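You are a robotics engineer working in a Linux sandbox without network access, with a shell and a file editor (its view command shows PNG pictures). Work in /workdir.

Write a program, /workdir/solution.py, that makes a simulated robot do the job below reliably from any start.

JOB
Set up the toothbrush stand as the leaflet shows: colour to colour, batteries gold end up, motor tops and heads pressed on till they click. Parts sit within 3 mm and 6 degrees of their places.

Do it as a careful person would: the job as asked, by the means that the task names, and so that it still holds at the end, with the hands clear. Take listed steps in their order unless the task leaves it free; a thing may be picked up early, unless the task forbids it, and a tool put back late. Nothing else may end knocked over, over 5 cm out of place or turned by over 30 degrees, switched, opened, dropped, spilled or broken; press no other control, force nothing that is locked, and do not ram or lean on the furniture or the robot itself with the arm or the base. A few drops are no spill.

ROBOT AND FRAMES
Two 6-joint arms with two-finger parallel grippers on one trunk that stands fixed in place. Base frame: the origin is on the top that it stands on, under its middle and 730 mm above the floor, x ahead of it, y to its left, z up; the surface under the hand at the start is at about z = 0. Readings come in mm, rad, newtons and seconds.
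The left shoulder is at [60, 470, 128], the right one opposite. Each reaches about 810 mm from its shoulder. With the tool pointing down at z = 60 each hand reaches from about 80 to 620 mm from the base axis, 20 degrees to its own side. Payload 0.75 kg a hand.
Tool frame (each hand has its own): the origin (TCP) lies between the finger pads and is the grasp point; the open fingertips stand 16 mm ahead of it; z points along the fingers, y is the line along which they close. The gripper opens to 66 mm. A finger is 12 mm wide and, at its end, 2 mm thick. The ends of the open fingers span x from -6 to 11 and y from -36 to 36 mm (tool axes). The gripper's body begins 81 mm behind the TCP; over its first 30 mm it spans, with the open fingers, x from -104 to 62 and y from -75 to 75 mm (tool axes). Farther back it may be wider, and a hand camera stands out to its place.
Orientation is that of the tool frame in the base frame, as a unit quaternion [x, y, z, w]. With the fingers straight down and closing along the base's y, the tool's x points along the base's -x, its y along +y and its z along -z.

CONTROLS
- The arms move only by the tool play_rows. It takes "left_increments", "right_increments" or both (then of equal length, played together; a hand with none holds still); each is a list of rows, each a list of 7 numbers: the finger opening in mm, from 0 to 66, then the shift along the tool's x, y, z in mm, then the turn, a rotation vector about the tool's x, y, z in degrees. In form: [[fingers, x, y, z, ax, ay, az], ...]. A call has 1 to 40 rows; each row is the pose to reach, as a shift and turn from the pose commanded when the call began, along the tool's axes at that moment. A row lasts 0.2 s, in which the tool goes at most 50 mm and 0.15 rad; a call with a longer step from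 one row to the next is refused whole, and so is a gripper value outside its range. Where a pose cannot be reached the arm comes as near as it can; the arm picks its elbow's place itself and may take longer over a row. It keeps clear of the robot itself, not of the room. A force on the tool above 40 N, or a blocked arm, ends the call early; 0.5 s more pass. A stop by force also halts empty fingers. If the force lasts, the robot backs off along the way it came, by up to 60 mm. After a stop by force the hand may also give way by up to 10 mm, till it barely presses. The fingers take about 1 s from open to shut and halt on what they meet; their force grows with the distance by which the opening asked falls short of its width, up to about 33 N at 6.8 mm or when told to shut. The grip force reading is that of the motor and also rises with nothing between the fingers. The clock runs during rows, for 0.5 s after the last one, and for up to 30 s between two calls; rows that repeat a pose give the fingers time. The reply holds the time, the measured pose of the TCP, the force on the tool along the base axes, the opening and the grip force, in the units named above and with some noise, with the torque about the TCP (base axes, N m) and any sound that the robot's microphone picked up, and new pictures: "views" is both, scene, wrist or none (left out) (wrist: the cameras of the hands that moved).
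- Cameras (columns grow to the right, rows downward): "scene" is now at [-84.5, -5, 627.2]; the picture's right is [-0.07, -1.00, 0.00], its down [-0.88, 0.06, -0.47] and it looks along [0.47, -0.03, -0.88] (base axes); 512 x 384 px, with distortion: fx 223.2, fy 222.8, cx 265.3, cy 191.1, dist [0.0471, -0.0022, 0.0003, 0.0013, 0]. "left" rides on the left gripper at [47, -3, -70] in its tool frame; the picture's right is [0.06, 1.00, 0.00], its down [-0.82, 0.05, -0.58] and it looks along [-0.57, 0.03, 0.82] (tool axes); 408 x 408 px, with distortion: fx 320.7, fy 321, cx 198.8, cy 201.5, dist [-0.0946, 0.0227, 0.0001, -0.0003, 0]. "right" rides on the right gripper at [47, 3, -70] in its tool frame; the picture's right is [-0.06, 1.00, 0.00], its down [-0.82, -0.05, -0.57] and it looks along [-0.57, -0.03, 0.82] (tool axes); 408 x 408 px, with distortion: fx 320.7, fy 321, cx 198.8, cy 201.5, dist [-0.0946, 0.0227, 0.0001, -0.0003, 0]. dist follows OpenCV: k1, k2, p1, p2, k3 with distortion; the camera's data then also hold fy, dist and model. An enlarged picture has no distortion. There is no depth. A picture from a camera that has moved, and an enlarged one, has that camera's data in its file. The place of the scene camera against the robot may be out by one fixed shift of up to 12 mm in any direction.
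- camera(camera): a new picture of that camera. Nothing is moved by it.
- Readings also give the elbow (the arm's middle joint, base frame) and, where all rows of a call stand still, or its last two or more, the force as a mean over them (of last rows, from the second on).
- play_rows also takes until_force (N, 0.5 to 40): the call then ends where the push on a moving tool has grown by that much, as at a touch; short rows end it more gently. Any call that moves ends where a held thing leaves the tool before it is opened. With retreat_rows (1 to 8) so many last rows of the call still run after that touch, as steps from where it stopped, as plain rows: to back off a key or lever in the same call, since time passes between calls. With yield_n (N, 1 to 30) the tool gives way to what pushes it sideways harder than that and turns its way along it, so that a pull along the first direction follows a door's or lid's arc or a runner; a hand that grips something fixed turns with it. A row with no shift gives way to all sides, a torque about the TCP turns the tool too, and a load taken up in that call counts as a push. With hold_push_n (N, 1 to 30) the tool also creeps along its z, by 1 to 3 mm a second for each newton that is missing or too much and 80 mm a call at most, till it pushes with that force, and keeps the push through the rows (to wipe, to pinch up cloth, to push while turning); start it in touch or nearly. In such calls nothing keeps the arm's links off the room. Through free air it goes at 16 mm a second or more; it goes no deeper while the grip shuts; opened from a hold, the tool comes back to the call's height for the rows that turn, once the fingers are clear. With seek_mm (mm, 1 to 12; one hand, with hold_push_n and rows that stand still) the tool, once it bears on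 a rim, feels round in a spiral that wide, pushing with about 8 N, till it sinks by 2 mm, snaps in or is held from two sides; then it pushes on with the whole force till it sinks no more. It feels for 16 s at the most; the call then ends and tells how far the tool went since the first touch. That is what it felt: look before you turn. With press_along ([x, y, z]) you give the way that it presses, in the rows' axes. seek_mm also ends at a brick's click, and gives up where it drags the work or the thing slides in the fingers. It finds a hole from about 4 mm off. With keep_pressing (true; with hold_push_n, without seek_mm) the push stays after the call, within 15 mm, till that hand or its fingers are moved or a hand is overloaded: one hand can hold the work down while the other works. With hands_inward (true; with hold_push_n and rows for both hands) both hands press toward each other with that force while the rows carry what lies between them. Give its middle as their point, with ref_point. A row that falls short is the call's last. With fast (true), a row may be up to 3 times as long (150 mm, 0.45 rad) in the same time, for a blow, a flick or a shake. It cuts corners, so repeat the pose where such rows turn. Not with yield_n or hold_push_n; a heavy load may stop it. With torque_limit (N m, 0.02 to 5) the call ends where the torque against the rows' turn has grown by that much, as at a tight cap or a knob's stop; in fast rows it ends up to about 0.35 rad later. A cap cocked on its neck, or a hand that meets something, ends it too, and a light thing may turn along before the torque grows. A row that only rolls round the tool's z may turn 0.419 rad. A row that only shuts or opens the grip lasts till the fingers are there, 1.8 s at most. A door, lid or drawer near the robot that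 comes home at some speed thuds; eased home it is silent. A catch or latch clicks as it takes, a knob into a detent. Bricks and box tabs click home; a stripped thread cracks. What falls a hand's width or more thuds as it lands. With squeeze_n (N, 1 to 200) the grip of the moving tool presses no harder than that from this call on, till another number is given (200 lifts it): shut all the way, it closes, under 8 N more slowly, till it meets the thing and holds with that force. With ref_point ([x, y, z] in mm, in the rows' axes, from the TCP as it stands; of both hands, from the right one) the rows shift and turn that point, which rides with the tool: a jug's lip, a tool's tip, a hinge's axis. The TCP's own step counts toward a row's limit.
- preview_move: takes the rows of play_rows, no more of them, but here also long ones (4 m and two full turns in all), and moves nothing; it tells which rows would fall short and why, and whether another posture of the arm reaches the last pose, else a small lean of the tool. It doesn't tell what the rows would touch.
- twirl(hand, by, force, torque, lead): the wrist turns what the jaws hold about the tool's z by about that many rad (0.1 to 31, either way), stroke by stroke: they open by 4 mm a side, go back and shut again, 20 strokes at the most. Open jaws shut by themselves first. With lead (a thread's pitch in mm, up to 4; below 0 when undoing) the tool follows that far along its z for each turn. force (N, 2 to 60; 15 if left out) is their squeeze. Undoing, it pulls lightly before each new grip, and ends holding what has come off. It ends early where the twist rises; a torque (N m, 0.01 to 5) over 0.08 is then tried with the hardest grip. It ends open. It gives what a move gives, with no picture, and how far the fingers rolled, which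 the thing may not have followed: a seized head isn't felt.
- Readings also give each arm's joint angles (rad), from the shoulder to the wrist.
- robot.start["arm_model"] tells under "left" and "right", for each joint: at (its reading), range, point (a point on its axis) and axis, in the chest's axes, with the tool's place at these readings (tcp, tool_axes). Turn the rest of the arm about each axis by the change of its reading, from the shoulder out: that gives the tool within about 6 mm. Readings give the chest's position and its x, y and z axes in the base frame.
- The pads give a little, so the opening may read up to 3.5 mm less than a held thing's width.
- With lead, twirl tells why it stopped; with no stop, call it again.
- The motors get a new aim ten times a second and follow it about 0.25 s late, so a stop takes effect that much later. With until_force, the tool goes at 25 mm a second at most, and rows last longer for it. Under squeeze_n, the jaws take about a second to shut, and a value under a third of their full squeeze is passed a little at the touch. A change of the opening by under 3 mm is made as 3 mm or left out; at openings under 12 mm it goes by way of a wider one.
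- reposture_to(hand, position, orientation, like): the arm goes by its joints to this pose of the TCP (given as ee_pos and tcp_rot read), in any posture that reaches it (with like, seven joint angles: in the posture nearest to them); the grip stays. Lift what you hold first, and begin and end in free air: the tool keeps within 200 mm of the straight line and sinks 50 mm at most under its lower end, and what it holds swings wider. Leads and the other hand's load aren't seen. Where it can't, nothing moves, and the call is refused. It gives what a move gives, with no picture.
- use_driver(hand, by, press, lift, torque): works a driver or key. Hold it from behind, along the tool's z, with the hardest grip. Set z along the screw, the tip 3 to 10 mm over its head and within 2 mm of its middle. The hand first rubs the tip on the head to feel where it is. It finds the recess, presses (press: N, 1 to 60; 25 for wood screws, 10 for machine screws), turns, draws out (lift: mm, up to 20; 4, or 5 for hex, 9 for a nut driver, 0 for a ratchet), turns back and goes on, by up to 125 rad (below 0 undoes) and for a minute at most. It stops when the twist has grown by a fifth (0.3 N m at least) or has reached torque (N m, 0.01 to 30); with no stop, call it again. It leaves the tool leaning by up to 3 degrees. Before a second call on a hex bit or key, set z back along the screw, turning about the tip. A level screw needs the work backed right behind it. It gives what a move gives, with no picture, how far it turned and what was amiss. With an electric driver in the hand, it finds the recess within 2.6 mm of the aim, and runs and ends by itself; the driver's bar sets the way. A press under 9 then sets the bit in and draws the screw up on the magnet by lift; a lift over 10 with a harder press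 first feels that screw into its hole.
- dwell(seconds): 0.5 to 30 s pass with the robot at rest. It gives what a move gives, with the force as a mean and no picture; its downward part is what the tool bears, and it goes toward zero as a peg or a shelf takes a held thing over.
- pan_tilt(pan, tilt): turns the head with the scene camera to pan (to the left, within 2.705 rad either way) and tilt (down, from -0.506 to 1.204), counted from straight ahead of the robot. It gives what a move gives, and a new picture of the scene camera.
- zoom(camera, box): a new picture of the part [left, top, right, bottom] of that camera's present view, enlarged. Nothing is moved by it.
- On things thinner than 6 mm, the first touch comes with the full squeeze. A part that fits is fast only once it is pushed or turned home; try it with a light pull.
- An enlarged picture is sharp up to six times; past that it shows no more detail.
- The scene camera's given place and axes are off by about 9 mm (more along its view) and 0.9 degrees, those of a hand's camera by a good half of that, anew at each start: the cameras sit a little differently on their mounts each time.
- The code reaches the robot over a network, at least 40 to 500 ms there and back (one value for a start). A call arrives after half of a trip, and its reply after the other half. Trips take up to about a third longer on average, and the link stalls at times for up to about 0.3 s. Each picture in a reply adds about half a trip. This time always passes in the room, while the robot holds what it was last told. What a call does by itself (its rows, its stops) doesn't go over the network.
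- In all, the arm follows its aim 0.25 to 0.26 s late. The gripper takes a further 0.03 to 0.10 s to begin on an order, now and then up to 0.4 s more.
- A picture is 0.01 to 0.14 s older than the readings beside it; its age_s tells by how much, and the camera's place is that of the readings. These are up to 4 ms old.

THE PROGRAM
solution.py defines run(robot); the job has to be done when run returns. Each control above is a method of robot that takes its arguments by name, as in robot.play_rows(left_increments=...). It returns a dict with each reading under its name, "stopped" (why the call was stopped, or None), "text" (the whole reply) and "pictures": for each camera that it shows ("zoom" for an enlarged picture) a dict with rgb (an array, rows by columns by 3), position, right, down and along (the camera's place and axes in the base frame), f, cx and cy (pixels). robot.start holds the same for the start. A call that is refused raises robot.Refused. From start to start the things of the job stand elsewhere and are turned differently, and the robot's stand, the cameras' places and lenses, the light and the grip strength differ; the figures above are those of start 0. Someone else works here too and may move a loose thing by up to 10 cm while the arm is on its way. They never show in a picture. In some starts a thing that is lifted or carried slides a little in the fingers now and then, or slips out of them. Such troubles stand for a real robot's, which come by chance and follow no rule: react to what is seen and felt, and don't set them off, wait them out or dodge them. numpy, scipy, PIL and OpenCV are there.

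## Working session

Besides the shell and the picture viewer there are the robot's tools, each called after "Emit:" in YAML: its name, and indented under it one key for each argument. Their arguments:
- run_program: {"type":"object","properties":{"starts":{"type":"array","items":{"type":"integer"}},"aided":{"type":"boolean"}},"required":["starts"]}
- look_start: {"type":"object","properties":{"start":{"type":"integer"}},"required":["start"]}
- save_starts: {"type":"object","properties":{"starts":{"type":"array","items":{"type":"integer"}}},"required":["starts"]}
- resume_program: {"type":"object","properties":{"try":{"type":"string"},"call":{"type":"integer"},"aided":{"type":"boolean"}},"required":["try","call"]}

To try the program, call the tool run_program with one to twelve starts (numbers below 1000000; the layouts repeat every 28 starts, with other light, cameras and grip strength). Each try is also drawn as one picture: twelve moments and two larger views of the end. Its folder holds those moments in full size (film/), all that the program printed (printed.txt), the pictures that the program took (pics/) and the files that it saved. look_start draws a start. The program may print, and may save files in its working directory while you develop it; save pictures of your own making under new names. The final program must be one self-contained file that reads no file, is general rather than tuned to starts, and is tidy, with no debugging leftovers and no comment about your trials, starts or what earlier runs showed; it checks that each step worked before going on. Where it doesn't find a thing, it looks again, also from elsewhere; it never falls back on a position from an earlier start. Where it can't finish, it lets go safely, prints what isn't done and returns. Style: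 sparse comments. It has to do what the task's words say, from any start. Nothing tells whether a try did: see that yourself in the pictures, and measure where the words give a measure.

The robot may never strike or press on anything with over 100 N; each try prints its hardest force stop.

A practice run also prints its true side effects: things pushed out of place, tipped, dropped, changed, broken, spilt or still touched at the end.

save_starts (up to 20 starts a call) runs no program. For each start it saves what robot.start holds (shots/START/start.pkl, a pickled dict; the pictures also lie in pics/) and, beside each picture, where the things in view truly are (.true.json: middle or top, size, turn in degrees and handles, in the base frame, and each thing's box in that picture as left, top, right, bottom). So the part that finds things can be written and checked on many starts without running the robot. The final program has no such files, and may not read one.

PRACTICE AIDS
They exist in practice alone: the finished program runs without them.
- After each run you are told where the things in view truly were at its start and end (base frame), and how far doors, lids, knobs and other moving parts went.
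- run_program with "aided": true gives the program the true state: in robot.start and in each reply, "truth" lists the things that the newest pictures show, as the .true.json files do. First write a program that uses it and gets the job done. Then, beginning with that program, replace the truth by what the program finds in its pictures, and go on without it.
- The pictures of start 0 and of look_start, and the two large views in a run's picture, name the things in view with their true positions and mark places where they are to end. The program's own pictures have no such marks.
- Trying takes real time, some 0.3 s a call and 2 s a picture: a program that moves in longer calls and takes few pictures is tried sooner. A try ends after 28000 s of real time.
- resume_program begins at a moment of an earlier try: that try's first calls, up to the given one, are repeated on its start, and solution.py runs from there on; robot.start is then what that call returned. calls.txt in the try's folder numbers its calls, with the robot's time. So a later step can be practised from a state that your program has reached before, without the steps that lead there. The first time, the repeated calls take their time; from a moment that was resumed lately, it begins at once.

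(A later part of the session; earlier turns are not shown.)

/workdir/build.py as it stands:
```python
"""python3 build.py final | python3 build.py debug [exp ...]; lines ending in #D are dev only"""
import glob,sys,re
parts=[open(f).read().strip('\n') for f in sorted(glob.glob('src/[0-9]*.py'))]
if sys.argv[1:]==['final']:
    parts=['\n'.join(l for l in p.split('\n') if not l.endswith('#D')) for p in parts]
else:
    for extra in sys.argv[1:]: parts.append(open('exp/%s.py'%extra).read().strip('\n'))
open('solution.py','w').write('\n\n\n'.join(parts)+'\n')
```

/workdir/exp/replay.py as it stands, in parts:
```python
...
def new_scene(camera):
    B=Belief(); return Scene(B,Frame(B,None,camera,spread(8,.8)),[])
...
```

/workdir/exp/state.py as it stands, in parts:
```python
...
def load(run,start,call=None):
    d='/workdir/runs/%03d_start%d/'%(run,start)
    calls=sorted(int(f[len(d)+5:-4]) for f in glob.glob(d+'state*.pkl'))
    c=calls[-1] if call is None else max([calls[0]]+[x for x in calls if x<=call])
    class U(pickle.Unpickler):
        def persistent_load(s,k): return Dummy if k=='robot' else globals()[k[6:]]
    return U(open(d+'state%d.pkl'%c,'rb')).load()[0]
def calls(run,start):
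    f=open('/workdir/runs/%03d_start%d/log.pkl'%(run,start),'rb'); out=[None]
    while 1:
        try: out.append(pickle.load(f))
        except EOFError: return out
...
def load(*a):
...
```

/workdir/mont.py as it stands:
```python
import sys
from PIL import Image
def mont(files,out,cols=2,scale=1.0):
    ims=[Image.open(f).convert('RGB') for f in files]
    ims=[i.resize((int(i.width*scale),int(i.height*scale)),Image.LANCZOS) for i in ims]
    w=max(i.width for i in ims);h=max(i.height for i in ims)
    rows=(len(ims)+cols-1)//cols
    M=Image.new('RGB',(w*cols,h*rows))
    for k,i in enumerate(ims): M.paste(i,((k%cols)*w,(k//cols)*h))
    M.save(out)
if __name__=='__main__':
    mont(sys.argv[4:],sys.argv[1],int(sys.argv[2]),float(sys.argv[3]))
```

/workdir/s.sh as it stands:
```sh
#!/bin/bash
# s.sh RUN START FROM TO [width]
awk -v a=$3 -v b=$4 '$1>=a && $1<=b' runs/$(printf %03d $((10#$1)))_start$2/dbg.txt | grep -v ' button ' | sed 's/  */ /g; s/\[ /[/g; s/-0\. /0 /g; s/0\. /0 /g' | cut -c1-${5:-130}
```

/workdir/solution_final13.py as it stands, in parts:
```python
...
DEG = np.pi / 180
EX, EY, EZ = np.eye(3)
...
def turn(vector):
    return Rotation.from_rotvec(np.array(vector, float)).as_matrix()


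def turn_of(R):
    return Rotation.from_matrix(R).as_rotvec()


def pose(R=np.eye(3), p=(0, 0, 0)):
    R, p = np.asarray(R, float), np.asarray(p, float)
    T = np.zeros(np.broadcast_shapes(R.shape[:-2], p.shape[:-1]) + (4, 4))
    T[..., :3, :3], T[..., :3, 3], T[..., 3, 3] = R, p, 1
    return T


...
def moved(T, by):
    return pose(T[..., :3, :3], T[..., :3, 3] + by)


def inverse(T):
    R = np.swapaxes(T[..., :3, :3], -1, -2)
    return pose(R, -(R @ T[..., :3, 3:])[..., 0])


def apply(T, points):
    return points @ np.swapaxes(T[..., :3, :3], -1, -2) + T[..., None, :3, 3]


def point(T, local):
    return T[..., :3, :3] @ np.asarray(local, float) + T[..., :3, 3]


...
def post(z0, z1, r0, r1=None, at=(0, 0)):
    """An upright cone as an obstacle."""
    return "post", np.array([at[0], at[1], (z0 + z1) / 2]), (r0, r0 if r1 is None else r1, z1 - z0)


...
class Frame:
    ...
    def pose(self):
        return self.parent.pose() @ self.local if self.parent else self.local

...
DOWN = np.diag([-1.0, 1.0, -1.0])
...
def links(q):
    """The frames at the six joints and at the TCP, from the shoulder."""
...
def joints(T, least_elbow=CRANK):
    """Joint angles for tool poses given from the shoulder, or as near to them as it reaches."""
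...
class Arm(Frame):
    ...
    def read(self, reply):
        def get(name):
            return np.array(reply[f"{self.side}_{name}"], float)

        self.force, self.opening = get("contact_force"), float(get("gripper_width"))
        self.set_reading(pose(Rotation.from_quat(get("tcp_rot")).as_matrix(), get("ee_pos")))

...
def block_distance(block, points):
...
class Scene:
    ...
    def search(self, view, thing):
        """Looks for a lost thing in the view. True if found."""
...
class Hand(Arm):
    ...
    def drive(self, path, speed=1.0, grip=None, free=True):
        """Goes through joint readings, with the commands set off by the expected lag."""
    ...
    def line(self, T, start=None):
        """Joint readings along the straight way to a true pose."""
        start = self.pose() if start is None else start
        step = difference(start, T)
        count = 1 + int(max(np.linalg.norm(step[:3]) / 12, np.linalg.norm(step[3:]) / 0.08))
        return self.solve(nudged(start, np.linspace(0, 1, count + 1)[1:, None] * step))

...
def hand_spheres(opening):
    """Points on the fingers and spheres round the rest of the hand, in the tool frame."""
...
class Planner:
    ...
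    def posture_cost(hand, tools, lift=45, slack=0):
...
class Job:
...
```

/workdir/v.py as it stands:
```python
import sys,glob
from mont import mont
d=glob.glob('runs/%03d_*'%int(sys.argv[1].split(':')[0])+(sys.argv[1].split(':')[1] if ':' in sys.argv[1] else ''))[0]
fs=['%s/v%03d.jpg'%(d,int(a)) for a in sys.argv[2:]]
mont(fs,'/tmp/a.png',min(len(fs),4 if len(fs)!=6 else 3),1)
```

View /tmp/a.png

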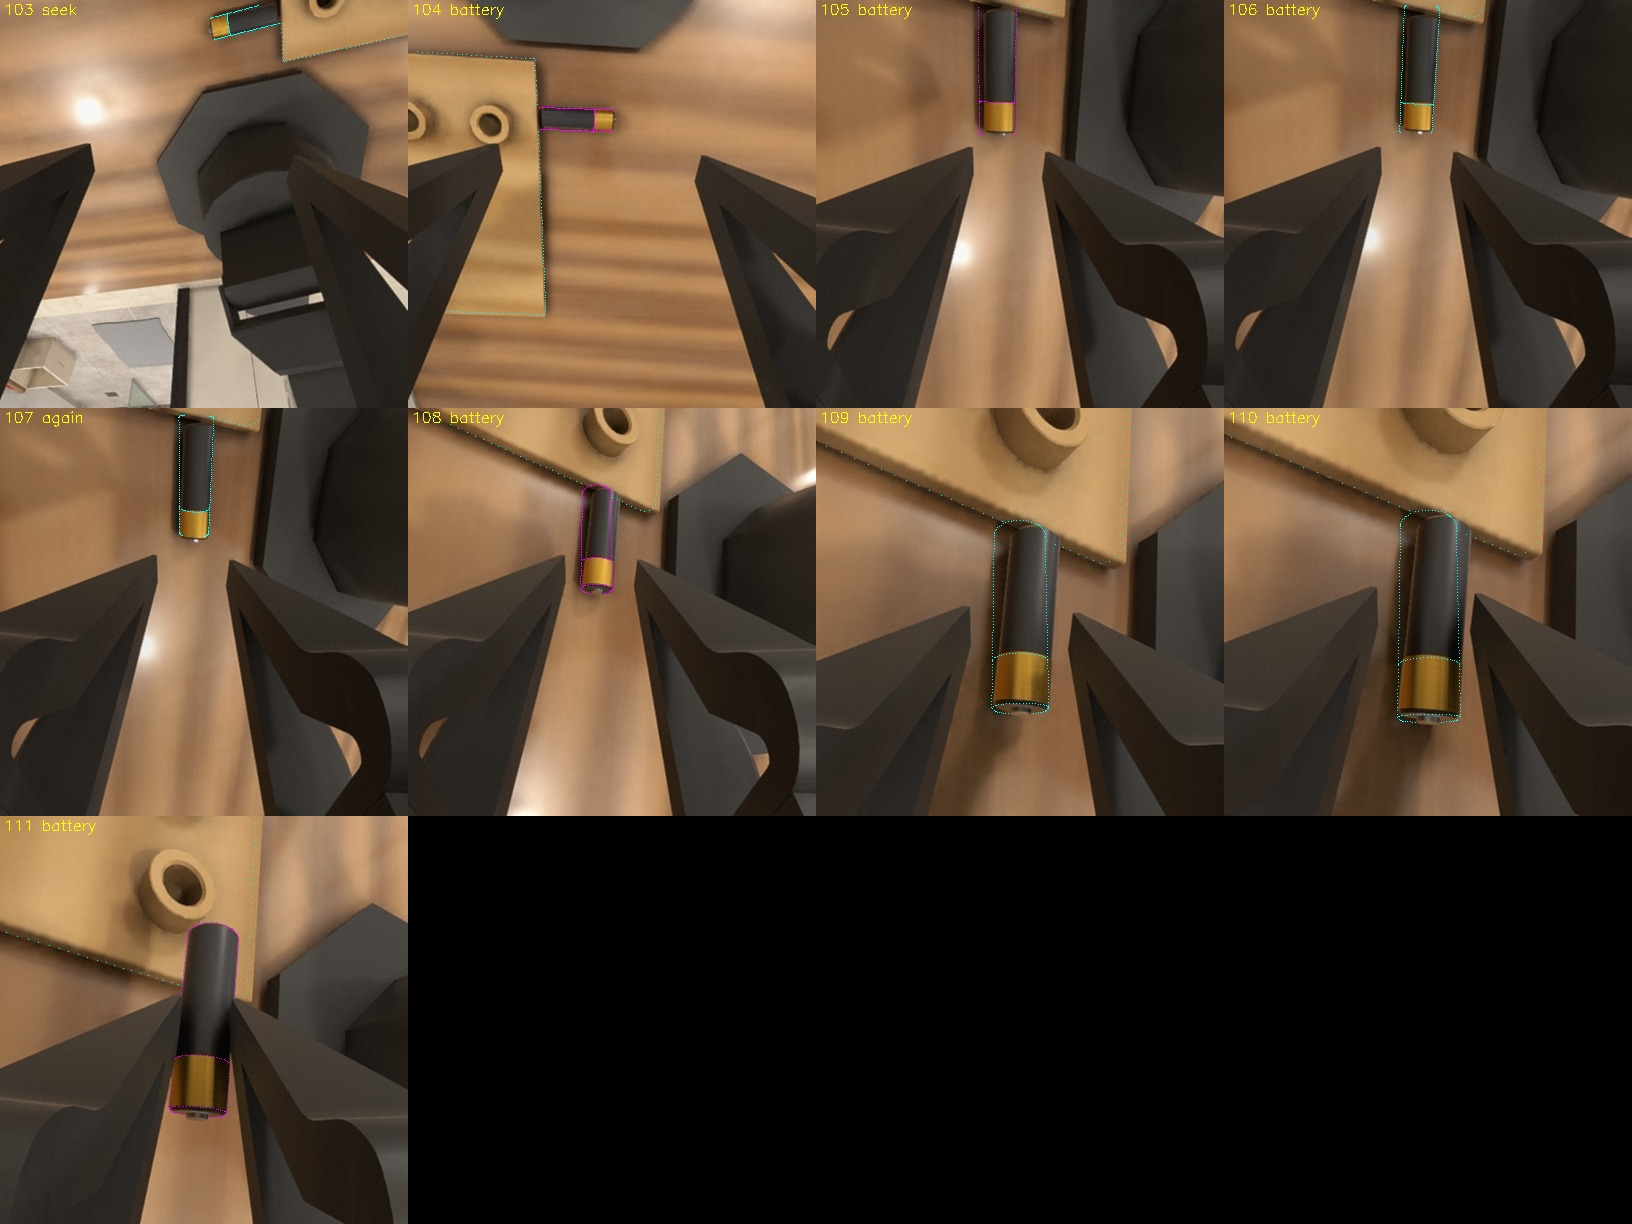

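```bash
cd /workdir && cat exp/replay.py; ls exp; sed -n 255,283p src/06_scene.py; ./s.sh 46 22 675 725 150; nproc; free -g | head -2
```

```text
exec(open('/workdir/exp/lib.py').read())
from PIL import Image
DEBUG=0
def note(*a):
    if DEBUG: print(*a)
def picture(f):
    p=json.load(open(f[:-4]+'.json')); p['rgb']=np.array(Image.open(f).convert('RGB')); return p
START=pickle.load(open('/workdir/shots/0/start.pkl','rb'))
def new_scene(camera):
    B=Belief(); return Scene(B,Frame(B,None,camera,spread(8,.8)),[])
def survey_of(run):
    fs=sorted(glob.glob(run+'/pics/*.png')); k=[i for i,f in enumerate(fs) if f.endswith('scene.png')][1]
    wide=picture(fs[k]); zs=[]
    for f in fs[k+1:]:
        if 'zoom' not in f: break
        p=picture(f)
        if np.abs(np.subtract(p['position'],wide['position'])).max()>1 or len(zs)==12: break
        zs.append(p)
    M=np.zeros((1080,1952,3),np.float32); c=np.array([976,540.])
    for p in zs:
        s=1100/p['f']
        L=cv2.warpAffine(np.float32(p['rgb'])+1,np.array([[s,0,c[0]-s*p['cx']],[0,s,c[1]-s*p['cy']]]),(1952,1080),flags=cv2.INTER_LINEAR,borderValue=(np.nan,)*3)
        new=~np.isnan(L[...,0]); sh=new&(M[...,0]>0); M[new]=L[new]*(M[sh].mean(0)/L[sh].mean(0) if sh.sum()>200 else 1)
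    sc=new_scene(seen_from(wide)); return sc,View(sc.head,np.uint8(M.clip(0,255)),1100,c)
def look_of(f):
    d=pickle.load(open(f,'rb')); sc=new_scene(d['camera']); sc.head.put(None,d['camera']); sc.top=np.array([[0,0,-1.]])
    for t,(state,faced,T,P) in zip(sc.fixtures+sc.parts,d['things']):
        t.state=state; t.put(None,d['camera']@T); A=adjoint(t.local); sc.belief.P[t.slot,t.slot]=A@P@A.T
        if state=='set': t.parent=Frame(sc.belief); t.parent.state='loose'
        t.faced=faced
        if t.kind=='handle' and faced: t.shape=handle_shape(t.key,True)
    for t in sc.parts:
        if t.state=='held':
            F=d['camera']@d['fingers'][0][1]; hand=Frame(sc.belief,None,F); t.hang_on(hand); sc.head.hang_on(hand)
    old=sc.solids; sc.solids=lambda v,but: old(v,but)+[(fingers_shape(round(o,1)),T) for o,T in d['fingers']]
    return sc,View(sc.head,cv2.imdecode(d['rgb'],1),d['f'],d['centre']),(sc.fixtures+sc.parts)[d['target']]
def overlay(sc,v,k=1,only=None):
    im=canvas(v,k)
    for th in only or sc.known(): draw(im,v,th.shape,inverse(v.camera.pose())@th.pose(),sc.solids(v,th),k=k)
    return im
def closeup(f,size=400,mm=22,at=None,thing=None,track=True,edges=True):
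    sc,v,t=look_of(f); t=t if thing is None else [x for x in sc.known() if x.name==thing][0]
    r=sc.track(v,t) if track else None
    T=inverse(v.camera.pose())@t.pose(); p=point(T,t.shape.middle if at is None else at); u=v.project(p); k=size/2/(mm*v.f/p[2])
    M=np.array([[k,0,size/2-k*u[0]],[0,k,size/2-k*u[1]]]); im=cv2.warpAffine(canvas(v),M,(size,size),flags=cv2.INTER_CUBIC)
    if edges:
        for q in v.project(apply(T,model_edges(v,t.shape,T,sc.solids(v,t))[0]))*k+M[:,2]: cv2.circle(im,tuple(int(a+.5) for a in q),1,(255,0,255),-1)
    cv2.putText(im,'%s %s'%(f[-7:-4],r),(3,14),0,.5,(255,255,0)); return im
ba1.py
base.py
debug.py
draw.py
e1.py
e10.py
e11.py
e12.py
e2.py
e3.py
e4.py
e5.py
e6.py
e7.py
e8.py
e9.py
kin.py
lib.py
ortho.py
plot.py
replay.py
reviews.pkl
rs.py
state.py
sub.py
t_find.py
t_finger.py
t_head.py
t_held.py
t_kp.py
t_plan.py
t_roll.py
t_route.py
t_scan.py
t_shape.py
t_yaw.py
t_yaw2.py
trace.py
vis0.py
yaws.pkl
yaws2.pkl
            wide = self.measure(view, thing, T, prior + A @ A.T, others)
            if wide and wide[2] > max(0.65, fit[2] + 0.1 if fit else 0):
                excess = surprise(wide, T, prior + A @ A.T)
                if excess < 12:
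                    fit = wide
                    if surprise(wide, T, prior) > 12:
                        thing.loosen(slip * max(1, np.sqrt(excess)), about)
        if fit:
            self.take_in(view, thing, fit, others)
            return True
        return False if self.has_gone(view, thing) else None

    def has_gone(self, view, thing):
        """Whether the view shows the bare background where the thing should be."""
        shape, T = thing.shape, inverse(view.camera.pose()) @ thing.pose()
        mask, _ = visible_skin(view, shape, T, self.solids(view, thing))
        key = BLACK if thing.key == GOLD else thing.key
        keyed = (shape.skin[2] == key) & not_glancing(shape, T, 0.2)
        mask &= keyed
        agree = AGREEMENT[view.cells_at(view.project(apply(T, shape.skin[0][mask])))]
        bare = agree[:, [WOOD, BOARD] + [WHITE] * (thing.key != GOLD)].max(1) > 0.3
        return mask.sum() > max(10, 0.4 * keyed.sum()) and bare.mean() > 0.6 \
            and (agree[:, key] > 0).mean() < 0.25

    def observe(self, view, target=None):
        """Follows the things in the view, the surest first. Returns the outcome for each."""
        eye = view.camera.pose()[:3, 3]

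        def rank(thing):
675 SOUND heard snap
675 press 14 [0.6 -0.3 5.1 0.2 0.4 0 ] [-0.2 -4.6 16. ]
678 v233 True d [0.4 -0.5 0.8 0 0.3 0.2] cam 0.6 n9 
678 SET green head [0.2 0 0.3 -0.9] True
678 ===== yellow head 778s
678 plan yellow head cost 6.9 left tilt -40 at 13 room 7.9
678 hover at 45
682 v234 True d [0.6 0.6 1.1 0 -0.1 -0.2] cam 1.3 n1 
682 plan yellow head cost 6.8 left tilt -40 at 13 room 7.9
682 hover at 45
686 v235 True d [0.5 -0.2 -0.2 -0.1 0 -0.1] cam 0.6 n1 
686 TROUBLE the yellow head has moved
688 DESYNC [2.9 -0.5 -0.5 -0.1 -0.1 3. ]
688 TROUBLE the left hand does not follow
706 survey 236 missing []
706 ===== yellow head 801s
706 plan yellow head cost 7.3 left tilt -40 at 13 room 7.7
706 hover at 75
709 v237 True d [1.2 -0.2 1.2 0 0 0.2] cam 1.3 n2 
709 plan yellow head cost 7.2 left tilt -40 at 13 room 7.7
709 hover at 75
711 v238 True d [0 0.1 -0.3 0.1 0 -0.1] cam 0.2 n2 
711 plan yellow head cost 7.2 left tilt -40 at 13 room 7.7
711 hover at 75
718 v239 True d [-0.8 1. 1.4 0.1 -0.1 -0.3] cam 1.9 n1 
718 TROUBLE the yellow head has moved
2
               total        used        free      shared  buff/cache   available
Mem:               3           0           2           0           1           3
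```

```bash
cd /workdir && ./s.sh 46 22 718 800 150 | head -50; cat > /tmp/t1.py <<'E'
exec(open('/workdir/exp/state.py').read())
np.set_printoptions(precision=3,suppress=True,linewidth=200)
C=calls(46,22)
for i in list(range(679,690))+list(range(712,720)):
    n,k,r=C[i]
    if n=='zoom': continue
    print(i,n,r['left_ee_pos'],np.round(np.array(r['left_joint angles'])/DEG,1),r['left_contact_force'],r['left_moment'],r['left_elbow'], r['right_ee_pos'])
    if n=='play_rows': print('    rows',list(k)[0],len(list(k.values())[0]),np.round(list(k.values())[0][-1],1))
E
python3 /tmp/t1.py; python3 v.py 46:22 234 235 237 238 239 240
```

```text
718 v239 True d [-0.8 1. 1.4 0.1 -0.1 -0.3] cam 1.9 n1 
718 TROUBLE the yellow head has moved
735 survey 240 missing []
735 ===== yellow head 827s
735 plan yellow head cost 7.5 right tilt 0 at 10 room 8.0
735 hover at 75
738 v241 True d [0.9 -1.3 2.4 0.2 -0.3 -2.8] cam 3.0 n2 
738 plan yellow head cost 7.4 right tilt 0 at 10 room 8.0
738 hover at 75
740 v242 True d [0.5 -0.3 -0.8 -0.1 0 -1.2] cam 0.9 n1 
743 v243 True d [0.1 -0.2 -0.2 -0.1 0 0 ] cam 0.2 n1 
743 at grasp [-0.3 -0.3 -0.3 0 0 0.1]
744 closed 11.4 want 11.8
746 v244 True d [-0.2 -0.4 0.1 0.1 0.1 -0.2] cam 0.0 n1 
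746 goes to 4 [145. -95. 0.] left 6.3
748 v245 True d [-0.1 -0.1 0.2 0 0 0.1] cam 0.8 n2 
750 v246 True d [0 0 0 -0.1 0.1 -0.2] cam 0.0 n1 
750 hover [0.1 0.8 6.5 -0.1 0.2 -0.2]
751 entered [-0.4 0.7 0 0 0.3 -0.3] [1.5 1.5 8.9]
754 v247 True d [0.4 -0.2 0.2 -0.3 -0.5 -0.2] cam 0.8 n3 
754 ===== yellow head 846s
754 plan yellow head cost 1.4 left tilt -15 at 11 room 6.8
754 hover at 60
758 v248 True d [-0.1 0.8 0.9 -0.1 -0.2 0.5] cam 1.2 n2 
758 plan yellow head cost 1.3 left tilt -15 at 11 room 6.8
758 hover at 60
762 v249 True d [-0.1 0.2 -0.2 0 0 -0.1] cam 0.3 n1 
764 v250 True d [0 0.1 0.1 0.1 0 -0.2] cam 0.1 n2 
764 at grasp [-0.1 0.2 -0.6 0 0 -0.1]
765 closed 11.4 want 11.8
767 v251 True d [0 -0.3 0.2 0.2 -0.2 0.5] cam 0.0 n1 
767 goes to 0 [237.8 105.7 137.5] left 0.4
769 v252 True d [0.1 -0.1 -0.2 0.3 0.1 -0.6] cam 1.1 n7 
771 v253 True d [0 0 0 0 0 -0.3] cam 0.1 n7 
771 hover [0.2 0 20.2 -0.2 0 -0.6]
772 entered [0.5 -1.6 10.4 -0.7 -0.3 0.1] [2.6 -0.8 7.2]
773 press 3 [0.5 0 0.4 0 0 0 ] [1.5 -2.8 6.7]
774 press 5 [2.4 -0.5 2.7 0.2 0.4 0 ] [0.5 -1.2 6.6]
775 press 6.5 [2.3 0 4. 0.1 0.2 0.1] [0.5 -1.7 10.6]
776 press 7.5 [2.1 0 4.9 0.1 -0.2 0.1] [2.2 -4.4 12.9]
777 v254 True d [0 0 0 -0.2 0 -0.1] cam 0.9 n7 
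777 down [0.1 -0.5 4.3 -1.1 -0.3 -0.1] [2.2 -4.4 12.9]
780 v255 True d [0.5 0.9 -0.1 -0.5 -0.1 0.4] cam 0.4 n9 
780 SET yellow head [0.2 4.7 0.9 0.3] False
782 v256 True d [-0.3 -0.5 0 0.2 0.1 1.9] cam 0.6 n12 
783 v257 True d [0.1 0 0 0.1 0 0.1] cam 0.2 n4 
783 PERCHED yellow head [0.1 4.4 0.7 2.4]
783 ===== yellow head 889s
783 plan yellow head cost 0.4 left tilt 0 at 10 room 12.9
783 hover at 75
679 play_rows [236.2, 40.4, 230.7] [69.1 21.3  0.  60.2 -3.2 97.6 12.6] [-4.9, 13.7, -7.0] [-0.14, 0.01, 0.04] [119.0, 317.1, 386.2] [247.2, -465.6, 267.2]
    rows left_increments 5 [ 38.    0.1   0.3 -28.9  -0.1   0.1  -0. ]
680 play_rows [188.3, -185.1, 63.8] [ 83.6  45.2   0.   61.4 -26.9  36.8  43.6] [0.5, 0.4, 2.9] [0.12, 0.05, -0.01] [88.9, 217.0, 297.0] [247.2, -465.6, 267.2]
    rows left_increments 22 [  22.  -153.9 -174.2  168.3    5.6  -40.4   -1.1]
683 play_rows [197.0, -200.4, 42.1] [ 82.8  50.7   0.   55.1 -25.2  37.1  41.5] [-3.1, 18.1, 0.5] [-0.13, 0.03, 0.01] [94.1, 202.1, 272.0] [247.1, -465.7, 267.2]
    rows left_increments 6 [22.  -6.   5.5 25.   0.  -0.4  0.1]
684 play_rows [195.7, -200.4, 41.0] [ 82.8  50.9   0.   54.8 -24.9  37.4  40.7] [-1.7, 15.0, 1.1] [0.08, 0.09, 0.07] [94.0, 202.1, 271.0] [247.1, -465.7, 267.2]
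    rows left_increments 4 [22.   3.4 -9.1 -1.6  0.6  0.3  0.6]
685 play_rows [194.3, -201.2, 41.7] [ 83.   51.1   0.   54.1 -24.5  38.1  40.4] [-2.2, 18.7, 0.2] [-0.13, -0.01, 0.02] [93.0, 200.8, 270.1] [247.1, -465.7, 267.2]
    rows left_increments 4 [22.   0.1 -1.3 -0.5  0.1  0.2  0.1]
687 play_rows [192.8, -199.2, 75.5] [ 83.   48.9   0.   51.3 -21.4  43.6  36.5] [0.2, 0.6, -5.2] [-0.15, -0.02, 0.01] [92.0, 207.1, 280.1] [247.1, -465.7, 267.2]
    rows left_increments 7 [ 22.  -36.3  -0.  -40.5  -0.   -0.6  -0.4]
688 play_rows [267.2, 476.8, 290.7] [ -1.4 -29.9   0.  106.   -0.5 100.    2.2] [5.0, -1.9, 5.4] [0.06, -0.09, 0.05] [-38.2, 468.1, 418.0] [247.0, -465.7, 267.3]
    rows left_increments 27 [  66.   247.9  409.2 -521.7  -28.5   33.9  -56.1]
689 reposture_to [277.4, 470.6, 302.3] [ -1.4 -27.5   0.  102.1   1.4 101.4   1.4] [-3.4, -1.0, -7.2] [0.06, -0.09, 0.15] [-25.9, 468.1, 422.1] [247.0, -465.7, 267.3]
712 play_rows [208.2, -216.5, 58.6] [ 75.4  52.6   0.   48.6  14.   37.4 -18.7] [-5.4, 20.2, -0.6] [-0.15, 0.12, 0.11] [128.9, 204.2, 263.1] [246.9, -465.9, 267.4]
    rows left_increments 9 [22.  22.3 -6.6 56.5  0.3 -0.2  1.4]
713 play_rows [212.1, -214.2, 52.8] [ 75.2  52.6   0.   49.6  13.7  36.5 -18.4] [4.1, -19.1, -1.6] [-0.1, -0.08, 0.06] [130.1, 204.8, 263.0] [246.9, -465.9, 267.4]
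    rows left_increments 5 [22.  -1.5  8.2 -7.6 -0.7 -0.2 -0.9]
714 play_rows [210.1, -212.6, 50.5] [ 75.3  52.5   0.   49.9  13.4  36.8 -18. ] [6.1, -21.5, -2.5] [0.18, 0.05, 0.04] [130.1, 204.8, 263.0] [246.9, -465.9, 267.4]
    rows left_increments 4 [22.  -0.5 -9.  -0.8  0.4  0.3  0.8]
715 play_rows [210.3, -212.1, 53.0] [ 75.4  52.1   0.   50.2  12.8  36.6 -18.2] [5.3, -21.5, -2.9] [0.13, 0.14, 0.0] [129.1, 205.1, 265.0] [246.9, -465.9, 267.4]
    rows left_increments 4 [22.  -1.1 -0.2 -1.7 -0.1 -0.2  0.8]
716 play_rows [209.1, -211.5, 53.5] [ 75.4  52.    0.   50.4  13.1  36.9 -18.5] [4.8, -19.5, -2.3] [0.01, 0.0, 0.02] [129.0, 206.0, 266.0] [246.9, -465.9, 267.4]
    rows left_increments 2 [22.   0.5  4.6 -2.4  0.   0.1 -0.7]
717 play_rows [207.8, -211.8, 55.7] [ 75.4  51.7   0.   50.6  13.8  36.8 -18.5] [5.5, -21.4, -2.8] [0.13, -0.04, -0.04] [129.0, 205.9, 266.9] [246.9, -465.9, 267.4]
    rows left_increments 2 [22.  -1.1 -0.9 -1.6 -0.1 -0.1 -0.5]
719 play_rows [209.0, -214.9, 108.1] [ 75.4  49.7   0.   44.8  11.8  43.6 -15.6] [0.3, 1.0, -5.3] [-0.15, -0.08, -0.05] [127.0, 211.2, 277.0] [246.9, -465.9, 267.4]
    rows left_increments 8 [ 22.  -45.9  -3.2 -39.6   0.2  -2.   -0.1]
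```

View /tmp/a.png

```text
read_image /tmp/a.png failed: ret.returncode=1, ret.stderr=b'convert: the picture is 7320x2160 pixels; each side may be at most 4096\n'
```

```bash
cd /workdir && cat > /tmp/t1.py <<'E'
exec(open('/workdir/exp/state.py').read())
np.set_printoptions(precision=1,suppress=True,linewidth=200)
import glob,re
job=load(46,21); h=job.hands[0]; sc=job.scene
def own_gap(T,opening):
    s=hand_spheres(opening); P=apply(T,s[:,:3])
    d=np.array([block_distance(b,P)-s[:,3] for b in sc.own]); k,i=np.unravel_index(d.argmin(),d.shape); return d.min(),k,s[i],P[i]
print('true',own_gap(h.pose(),25),'reading',own_gap(h.reading,25), h.q/DEG)
for f in sorted(glob.glob('runs/0*/log.pkl')):
    run,st=re.match(r'runs/(\d+)_start(\d+)',f).groups()
    if int(run)<17: continue
    try: C=calls(int(run),int(st))
    except Exception as e: continue
    least=[]
    for i,c in enumerate(C):
        if c and c[0]=='play_rows':
            r=c[2]; side='left' if 'left_increments' in c[1] else 'right'
            T=pose(Rotation.from_quat(r[side+'_tcp_rot']).as_matrix(),r[side+'_ee_pos'])
            if T[0,3]<300 and T[2,3]<200: least.append((round(own_gap(T,25)[0]),round(r[side+'_joint angles'][3]/DEG),i))
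            m=re.search(r'.*out of reach.*',r['text'])
            if m: print(run,st,i,m.group(0)[55:200],own_gap(T,25)[:2],np.array(r[side+'_joint angles'])/DEG)
    if least and (min(least)[0]<45 or max(l[1] for l in least)>145): print('   ',run,st,min(least),max(l[1] for l in least))
E
time python3 /tmp/t1.py
```

```text
true (np.float64(6.855933532052802), np.int64(1), array([-20., -60., -90.,  17.]), array([164.2, 399.9,  96. ])) reading (np.float64(8.378878630491315), np.int64(1), array([-20., -60., -90.,  17.]), array([164.2, 397.2,  93.2])) [-46.5 -12.3 153.   35.1  45.2  62.7]
    017 0 (-9, 150, 38) 152
    018 0 (-14, 153, 125) 158
    019 1 (-10, 121, 434) 138
    019 2 (11, 118, 187) 152
    019 3 (-12, 162, 549) 163
    019 4 (-11, 146, 301) 152
020 10 229 n: row 4 (row 4: the arm would meet the robot's body; short by 9.0 mm and 0.0 rad) (np.float64(6.960006143641735), np.int64(1)) [ -37.5   -5.     0.   148.    39.    66.9 -148.2]
020 10 249 n: row 2 (row 2: the arm would meet the robot's body; short by 5.0 mm and 0.0 rad) (np.float64(8.872183257382446), np.int64(1)) [-39.4  -4.1   0.  147.2  37.7  68.2  31.1]
    020 10 (-15, 154, 851) 159
    020 11 (-5, 108, 194) 140
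    020 12 (4, 145, 123) 147
    020 5 (-7, 76, 418) 155
    020 6 (-1, 119, 441) 147
020 8 493 an: row 38 (row 38: the arm would meet the robot's body; short by 18.0 mm and 0.105 rad) (np.float64(-7.282596270840486), np.int64(4)) [ 94.6  49.6   0.   54.5 -62.7  40.5  69.9]
    020 8 (-7, 50, 495) 149
    020 9 (-6, 108, 292) 145
    021 13 (7, 91, 455) 145
021 14 406 an: row 1 (row 1: the arm would meet the robot's body; short by 5.0 mm and 0.017 rad) (np.float64(-12.779782006058383), np.int64(3)) [  90.4  -23.9    0.   155.8  -42.8   30.8 -129.8]
    021 14 (-13, 150, 408) 163
    021 15 (16, 80, 391) 145
    021 16 (17, 147, 538) 152
    021 17 (0, 149, 226) 153
    021 18 (-6, 154, 518) 157
    021 19 (1, 100, 218) 139
    021 7 (-5, 152, 560) 156
022 10 185 n: row 2 (row 2: the arm would meet the robot's body; short by 8.0 mm and 0.0 rad) (np.float64(1.0153255967223913), np.int64(1)) [ -27.   -11.7    0.   151.6   37.1   58.1 -136.8]
022 10 207 n: row 2 (row 2: the arm would meet the robot's body; short by 9.0 mm and 0.0 rad) (np.float64(3.534822520792403), np.int64(1)) [-28.7 -10.4   0.  150.5  35.9  59.   42.3]
022 10 223 n: row 20 (row 20: the arm would meet the robot's body; short by 4.0 mm and 0.052 rad) (np.float64(6.195745906533205), np.int64(1)) [ -32.7   -2.1    0.   149.8   46.7   70.5 -147.2]
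    022 10 (-17, 150, 743) 155
    022 11 (14, 66, 281) 142
022 14 370 an: row 2 (row 2: the arm would meet the robot's body; short by 3.0 mm and 0.0 rad) (np.float64(-10.08135403678645), np.int64(3)) [  89.7  -22.3    0.   155.1  -42.9   31.4 -129.2]
    022 14 (-13, 156, 363) 163
    022 16 (13, 83, 312) 151
    022 19 (24, 101, 748) 139
    022 5 (-10, 151, 543) 155
    022 8 (1, 144, 169) 149
    023 10 (7, 142, 812) 151
    023 14 (3, 153, 596) 158
    023 19 (43, 79, 717) 140
    023 6 (12, 97, 544) 147
    023 7 (3, 152, 620) 156
    023 8 (7, 143, 260) 150
    026 10 (5, 142, 206) 151
    027 28 (8, 143, 683) 151
    027 29 (22, 80, 322) 138
    027 30 (12, 82, 869) 147
    027 31 (9, 81, 835) 142
    027 32 (4, 144, 280) 150
    027 37 (23, 138, 144) 156
    031 33 (12, 68, 884) 149
    031 39 (16, 63, 285) 140
    031 40 (6, 70, 567) 148
    031 41 (15, 142, 204) 144
    031 43 (16, 79, 398) 146
    031 44 (11, 147, 742) 152
    032 41 (26, 139, 253) 144
    032 45 (6, 148, 338) 155
    032 46 (10, 145, 568) 156
    032 47 (8, 53, 429) 149
    032 57 (33, 63, 380) 138
    032 59 (35, 76, 233) 145
    040 46 (3, 153, 592) 158
    040 47 (16, 60, 406) 138
    040 57 (30, 72, 923) 137
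    040 59 (37, 77, 224) 143
    040 60 (3, 144, 246) 150
    040 61 (7, 77, 456) 150
    041 62 (7, 68, 376) 147
    041 63 (4, 151, 673) 156
    041 64 (7, 149, 254) 149
    041 65 (-2, 90, 395) 150
    041 66 (6, 142, 693) 151
    041 67 (3, 73, 309) 141
    042 68 (10, 147, 176) 148
    042 69 (27, 139, 223) 145
    042 70 (4, 68, 765) 157
    042 71 (16, 79, 450) 145
    042 72 (13, 148, 796) 151
    042 73 (33, 154, 529) 154
    043 74 (4, 153, 640) 158
    043 75 (14, 90, 816) 144
    043 84 (7, 143, 630) 151
    043 85 (26, 68, 277) 137
    043 86 (7, 70, 729) 144
    043 87 (28, 69, 787) 143
    044 86 (39, 137, 161) 144
    044 88 (1, 144, 271) 150
    044 89 (13, 78, 473) 150
    044 90 (17, 142, 254) 147
    044 91 (0, 63, 706) 156
046 21 174 n: row 1 (row 1: the arm would meet the robot's body; short by 4.0 mm and 0.017 rad) (np.float64(8.378878630491315), np.int64(1)) [ 46.6 -12.2   0.  152.9 -35.2  45.3 -62.5]
    046 21 (8, 153, 173) 153
    046 22 (6, 68, 204) 140
real	0m6.267s
user	0m6.002s
sys	0m0.180s
```

```bash
cd /workdir && cat > exp/e13.py <<'E'
def run(robot):
    job=Job(robot); sc=job.scene; rng=np.random.default_rng(1); out=[]
    for hand in job.hands: hand.drive(hand.line(hand.park))
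    def gap(T,o):
        s=hand_spheres(o); P=apply(T,s[:,:3])
        return np.array([(block_distance(b,P)-s[:,3]).min() for b in sc.own])
    for hand in job.hands:
        n=0
        while n<450:
            R=turn(EZ*rng.uniform(-np.pi,np.pi))@turn(EY*rng.uniform(0,1)**1.5*85*DEG)@turn(EZ*rng.uniform(-np.pi,np.pi))@DOWN
            T=pose(R,(rng.uniform(90,330),hand.sign*rng.uniform(-150,650),rng.uniform(10,110)))
            o=int(rng.choice([24,36,66]))
            if np.isinf(job.planner.posture_cost(hand,T,slack=3)) or point(T,(-30,0,-95))[2]<35: continue
            g=gap(T,o)
            if not -20<g.min()<40: continue
            q=joints(inverse(hand.mount)@T)
            mid=hand.mount@links(np.r_[q[0],q[1]-.1,min(q[2],1.9),q[3:]])[-1]
            aims=np.array([hand.mount@links(hand.q+s*(joints(inverse(hand.mount)@mid)-hand.q))[-1] for s in (.33,.66,1)]+[moved(T,EZ*50+EX*40),T])
            steps=inverse(hand.aim)@aims
            rows=np.c_[[o]*5,steps[:,:3,3],turn_of(steps[:,:3,:3])/DEG]
            try: r=robot.preview_move(**{hand.side+'_increments':rows.tolist()})['text']
            except robot.Refused as e: r='REFUSED '+str(e)
            out.append((hand.side,T,o,q,g,r)); n+=1
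    import pickle; pickle.dump(out,open('probe.pkl','wb'))
E
python3 build.py debug e13
```

```text
(no output)
```

Emit:
run_program:
  starts: [0]

```text
start 0: the program ran to its end; ended at 364 s after 905 calls; force stops 0; side effects: none; picture: runs/047_start0/film.png
truly, at the start (base frame, mm): red brush handle middle [258.0, 306.0, 47.0], turned 178.0 degrees; black brush battery middle [202.0, 382.0, 7.0], turned -1.0 degrees; yellow brush handle middle [331.0, 290.0, 47.0], turned -147.0 degrees; black brush battery middle [275.0, 260.0, 33.0], turned -32.0 degrees; green brush handle middle [213.0, 186.0, 47.0], turned 67.0 degrees; black brush battery middle [325.0, 330.0, 33.0], turned 66.0 degrees; blue brush handle middle [292.0, 205.0, 47.0], turned -122.0 degrees; black brush battery middle [249.0, 123.0, 25.0], turned 148.0 degrees; orange rinse beaker middle [355.0, 210.0, 46.0], turned -90.0 degrees; teal toothpaste tube middle [291.0, -271.0, 63.0], turned 25.0 degrees; red motor top middle [404.0, -286.0, 13.0], turned -48.0 degrees; red brush head middle [199.0, -362.0, 41.0], turned -93.0 degrees; yellow motor top middle [330.0, -143.0, 13.0], turned 106.0 degrees; yellow brush head middle [201.0, -308.0, 41.0], turned -93.0 degrees; green motor top middle [402.0, -168.0, 13.0], turned 104.0 degrees; green brush head middle [204.0, -254.0, 41.0], turned -93.0 degrees
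truly, at the end (base frame, mm): red brush handle middle [258.0, 306.0, 47.0], turned 178.0 degrees; black brush battery middle [202.0, 382.0, 7.0], turned -1.0 degrees; yellow brush handle middle [331.0, 290.0, 47.0], turned -147.0 degrees; black brush battery middle [275.0, 260.0, 33.0], turned -32.0 degrees; green brush handle middle [213.0, 186.0, 47.0], turned 67.0 degrees; black brush battery middle [325.0, 330.0, 33.0], turned 66.0 degrees; blue brush handle middle [292.0, 205.0, 47.0], turned -122.0 degrees; black brush battery middle [249.0, 123.0, 25.0], turned 148.0 degrees; orange rinse beaker middle [355.0, 210.0, 46.0], turned -90.0 degrees; teal toothpaste tube middle [291.0, -271.0, 63.0], turned 25.0 degrees; red motor top middle [404.0, -286.0, 13.0], turned -48.0 degrees; red brush head middle [199.0, -362.0, 41.0], turned -93.0 degrees; yellow motor top middle [330.0, -143.0, 13.0], turned 106.0 degrees; yellow brush head middle [201.0, -308.0, 41.0], turned -93.0 degrees; green motor top middle [402.0, -168.0, 13.0], turned 104.0 degrees; green brush head middle [204.0, -254.0, 41.0], turned -93.0 degrees
```

```bash
cd /workdir && cp solution_final13.py solution.py; cat > /tmp/t3.py <<'E'
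exec(open('/workdir/exp/state.py').read())
import re,collections
np.set_printoptions(precision=1,suppress=True,linewidth=200)
D=pickle.load(open('runs/047_start0/probe.pkl','rb'))
cnt=collections.Counter(re.sub(r'[-\d.]+','N',d[5])[:200] for d in D)
for k,v in cnt.most_common(12): print(v,k.replace('\n',' / '))
E
python3 /tmp/t3.py
```

```text
637 every row is in reach
62 left hand would fall short: row N, N, N (row N: joint N at its end (N is at the shoulder); short by N mm and N rad; another posture of the arm reaches the last pose)
57 right hand would fall short: row N, N, N (row N: joint N at its end (N is at the shoulder); short by N mm and N rad; another posture of the arm reaches the last pose)
37 right hand would fall short: row N (row N: the arm would meet the robot's body; short by N mm and N rad; no clear posture reaches the last pose from here; it does with the tool turned by [N, N, N] rad
32 left hand would fall short: row N (row N: the arm would meet the robot's body; short by N mm and N rad; no clear posture reaches the last pose from here; it does with the tool turned by [N, N, N] rad 
23 left hand would fall short: row N (row N: the arm would meet the robot's body; short by N mm and N rad; no clear posture reaches the last pose from here)
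14 right hand would fall short: row N (row N: the arm would meet the robot's body; short by N mm and N rad; no clear posture reaches the last pose from here)
5 right hand would fall short: row N, N, N (row N: joint N at its end (N is at the shoulder); short by N mm and N rad; no clear posture reaches the last pose from here; it does with the tool turned by [
4 left hand would fall short: row N, N, N (row N: joint N at its end (N is at the shoulder); short by N mm and N rad; no clear posture reaches the last pose from here; it does with the tool turned by [N
4 left hand would fall short: row N, N (row N: joint N at its end (N is at the shoulder); short by N mm and N rad; another posture of the arm reaches the last pose)
3 right hand would fall short: row N, N, N (row N: joint N at its end (N is at the shoulder); short by N mm and N rad; no clear posture reaches the last pose from here)
3 right hand would fall short: row N, N (row N: joint N at its end (N is at the shoulder); short by N mm and N rad; another posture of the arm reaches the last pose)
```

```bash
cd /workdir && cat >> /tmp/t3.py <<'E'
rows=[]
for side,T,o,q,g,r in D:
    if 'joint' in r: continue
    m=re.search(r"short by ([\d.]+) mm",r)
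    rows.append((side,T,o,q,g,'body' in r,float(m.group(1)) if m else 0))
for name,ks in (('foot low',(0,2)),('foot high',(1,3)),('mast',(4,))):
    print(name)
    for lo in range(-20,40,4):
        a=[x[5] for x in rows if x[4].argmin() in ks and lo<=x[4].min()<lo+4]
        print('   ',lo,sum(a),len(a))
for x in sorted([x for x in rows if x[5] and x[4].min()>2],key=lambda x:-x[4].min()):
    s=hand_spheres(x[2]); P=apply(x[1],s[:,:3]); sc=new_scene(np.eye(4))
    own=[post(0,z,r,at=(60,y)) for y in (470,-470) for z,r in ((30,108),(190,102))]+[post(0,700,58,at=(-20,0))]
    d=block_distance(own[x[4].argmin()],P)-s[:,3]; i=d.argmin()
    print(x[0],x[1][:3,3],x[3]/DEG,'gap %.0f'%x[4].min(),x[4].argmin(),'short',x[6],s[i],P[i])
E
python3 /tmp/t3.py | tail -n +13
```

```text
foot low
    -20 0 0
    -16 2 2
    -12 1 1
    -8 0 0
    -4 1 3
    0 3 3
    4 2 2
    8 2 4
    12 1 5
    16 0 1
    20 0 2
    24 0 2
    28 0 2
    32 0 2
    36 0 1
foot high
    -20 15 26
    -16 19 36
    -12 15 44
    -8 11 42
    -4 9 46
    0 16 45
    4 4 24
    8 4 39
    12 3 30
    16 1 42
    20 0 40
    24 0 34
    28 0 34
    32 0 35
    36 0 37
mast
    -20 1 3
    -16 0 6
    -12 1 11
    -8 2 13
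    -4 0 3
    0 0 8
    4 1 11
    8 0 10
    12 0 12
    16 0 15
    20 0 12
    24 0 13
    28 0 16
    32 0 15
    36 0 23
right [ 186.8 -265.1   73.1] [111.2  11.8 156.6 -77.5  80.1   3.3] gap 18 3 short 29.0 [ 16.  60. -90.  17.] [ 112.1 -342.7   92.2]
right [ 196.8 -434.2   64.3] [ 26.4   9.8 131.3  -8.3  93.1 138.1] gap 15 3 short 13.0 [ -1.4 -19.8  16.    0. ] [ 171.3 -434.    65.4]
left [175.2 548.9  35.5] [ 57.4   7.  138.7 -16.1  80.1  74.5] gap 13 0 short 12.0 [  8.5 -18.   16.    0. ] [163.3 526.5  38.3]
right [ 146.2 -573.1   64.1] [-90.7  21.5 136.8  26.1  97.4  30. ] gap 13 3 short 24.0 [ -7.9 -21.2  -2.    0. ] [ 125.1 -564.5   64.5]
right [ 191.5 -241.7   20. ] [ 43.  -11.2 158.5  81.3  23.1  68.6] gap 12 3 short 9.0 [ -88.   -9. -122.   20.] [ 161.2 -381.6   66.9]
right [ 180.  -530.3   42.3] [-12.9  20.  130.3  -9.2  93.7  62.8] gap 11 2 short 19.0 [ 8.5 12.  16.   0. ] [ 169.6 -517.4   28.2]
left [160.  372.   39.6] [-37.5  -8.6 144.1  -5.1  70.   54.5] gap 9 0 short 24.0 [  8.5 -19.8  16.    0. ] [135.8 382.4  34.6]
left [175.7 540.3  52.9] [ 59.9  15.5 134.8 -19.   92.  -87.6] gap 9 1 short 14.0 [-1.4 34.8 16.   0. ] [162.3 513.   76.2]
left [199.6 480.   51.3] [-19.1  -4.2 142.2  16.4  77.5 -89.3] gap 9 1 short 17.0 [ 16.  60. -90.  17.] [185.7 446.8 154.5]
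left [ 97.6 341.1  55.2] [ -95.3    5.4  137.1   14.3   86.4 -163.7] gap 9 1 short 18.0 [-1.4 19.8 16.   0. ] [ 85.6 362.1  47.4]
right [ 169.  -386.6   64.1] [ 27.2   1.5 135.5   7.   87.   34.1] gap 9 3 short 21.0 [  8.5 -19.8  16.    0. ] [ 151.  -406.5   64.3]
right [ 190.6 -490.2   55.5] [  5.8  12.  133.1  -9.6  91.9  61.4] gap 8 3 short 15.0 [  8.5 -19.8  16.    0. ] [ 166.6 -497.2   65.1]
left [177.4 274.   10.4] [-103.3    5.7  159.3   77.8   54.8   -1.2] gap 7 0 short 11.0 [-20. -60. -90.  17.] [ 94.6 342.7  33.4]
right [ 185.5 -571.1   14.1] [-47.3  -8.7 148.    8.2  55.7  41.6] gap 7 3 short 11.0 [ 30.6 -63.  -58.    0. ] [ 130.7 -553.    84.4]
right [ 186.2 -519.2   14.5] [-44.5  26.6 131.3  15.4  88.7 -82.4] gap 7 2 short 11.0 [ 8.5 13.8 16.   0. ] [ 169.3 -505.5   21.3]
left [158.7 -55.5  37. ] [ -97.3   65.    40.6   58.5  105.2 -141.4] gap 6 4 short 37.0 [ -2.  60. -90.  17.] [ 54.3 -31.8  52. ]
left [191.8 408.7  72.3] [-39.  -19.7 144.5  10.6  73.4  17.9] gap 5 1 short 9.0 [ 51.  -6. -83.  17.] [173.6 420.5 167.4]
left [160.1 376.4  46.4] [ -48.2   10.5  133.     3.5   87.9 -129.8] gap 4 1 short 31.0 [-1.4 34.8 16.   0. ] [124.6 385.9  57.2]
right [ 187.2 -504.5   55.3] [ 20.3  26.5 133.8 -22.8  99.1 124.4] gap 4 3 short 22.0 [  8.5 -19.8  16.    0. ] [ 161.3 -502.    61.7]
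left [192.9 416.8  80.8] [-55.8 -12.3 144.   23.9  82.1  17.6] gap 3 1 short 17.0 [ 16. -60. -90.  17.] [126.9 367.8 153. ]
left [158.5 538.3  40.5] [  50.6   -5.8  145.2   -9.8   74.5 -123.4] gap 3 1 short 30.0 [-20.  60. -90.  17.] [162.3 536.4 150.4]
left [153.4 384.2  46.5] [ -36.    20.4  130.1   -4.2   95.7 -119.8] gap 3 1 short 23.0 [-1.4 34.8 16.   0. ] [122.4 385.8  68.9]
```

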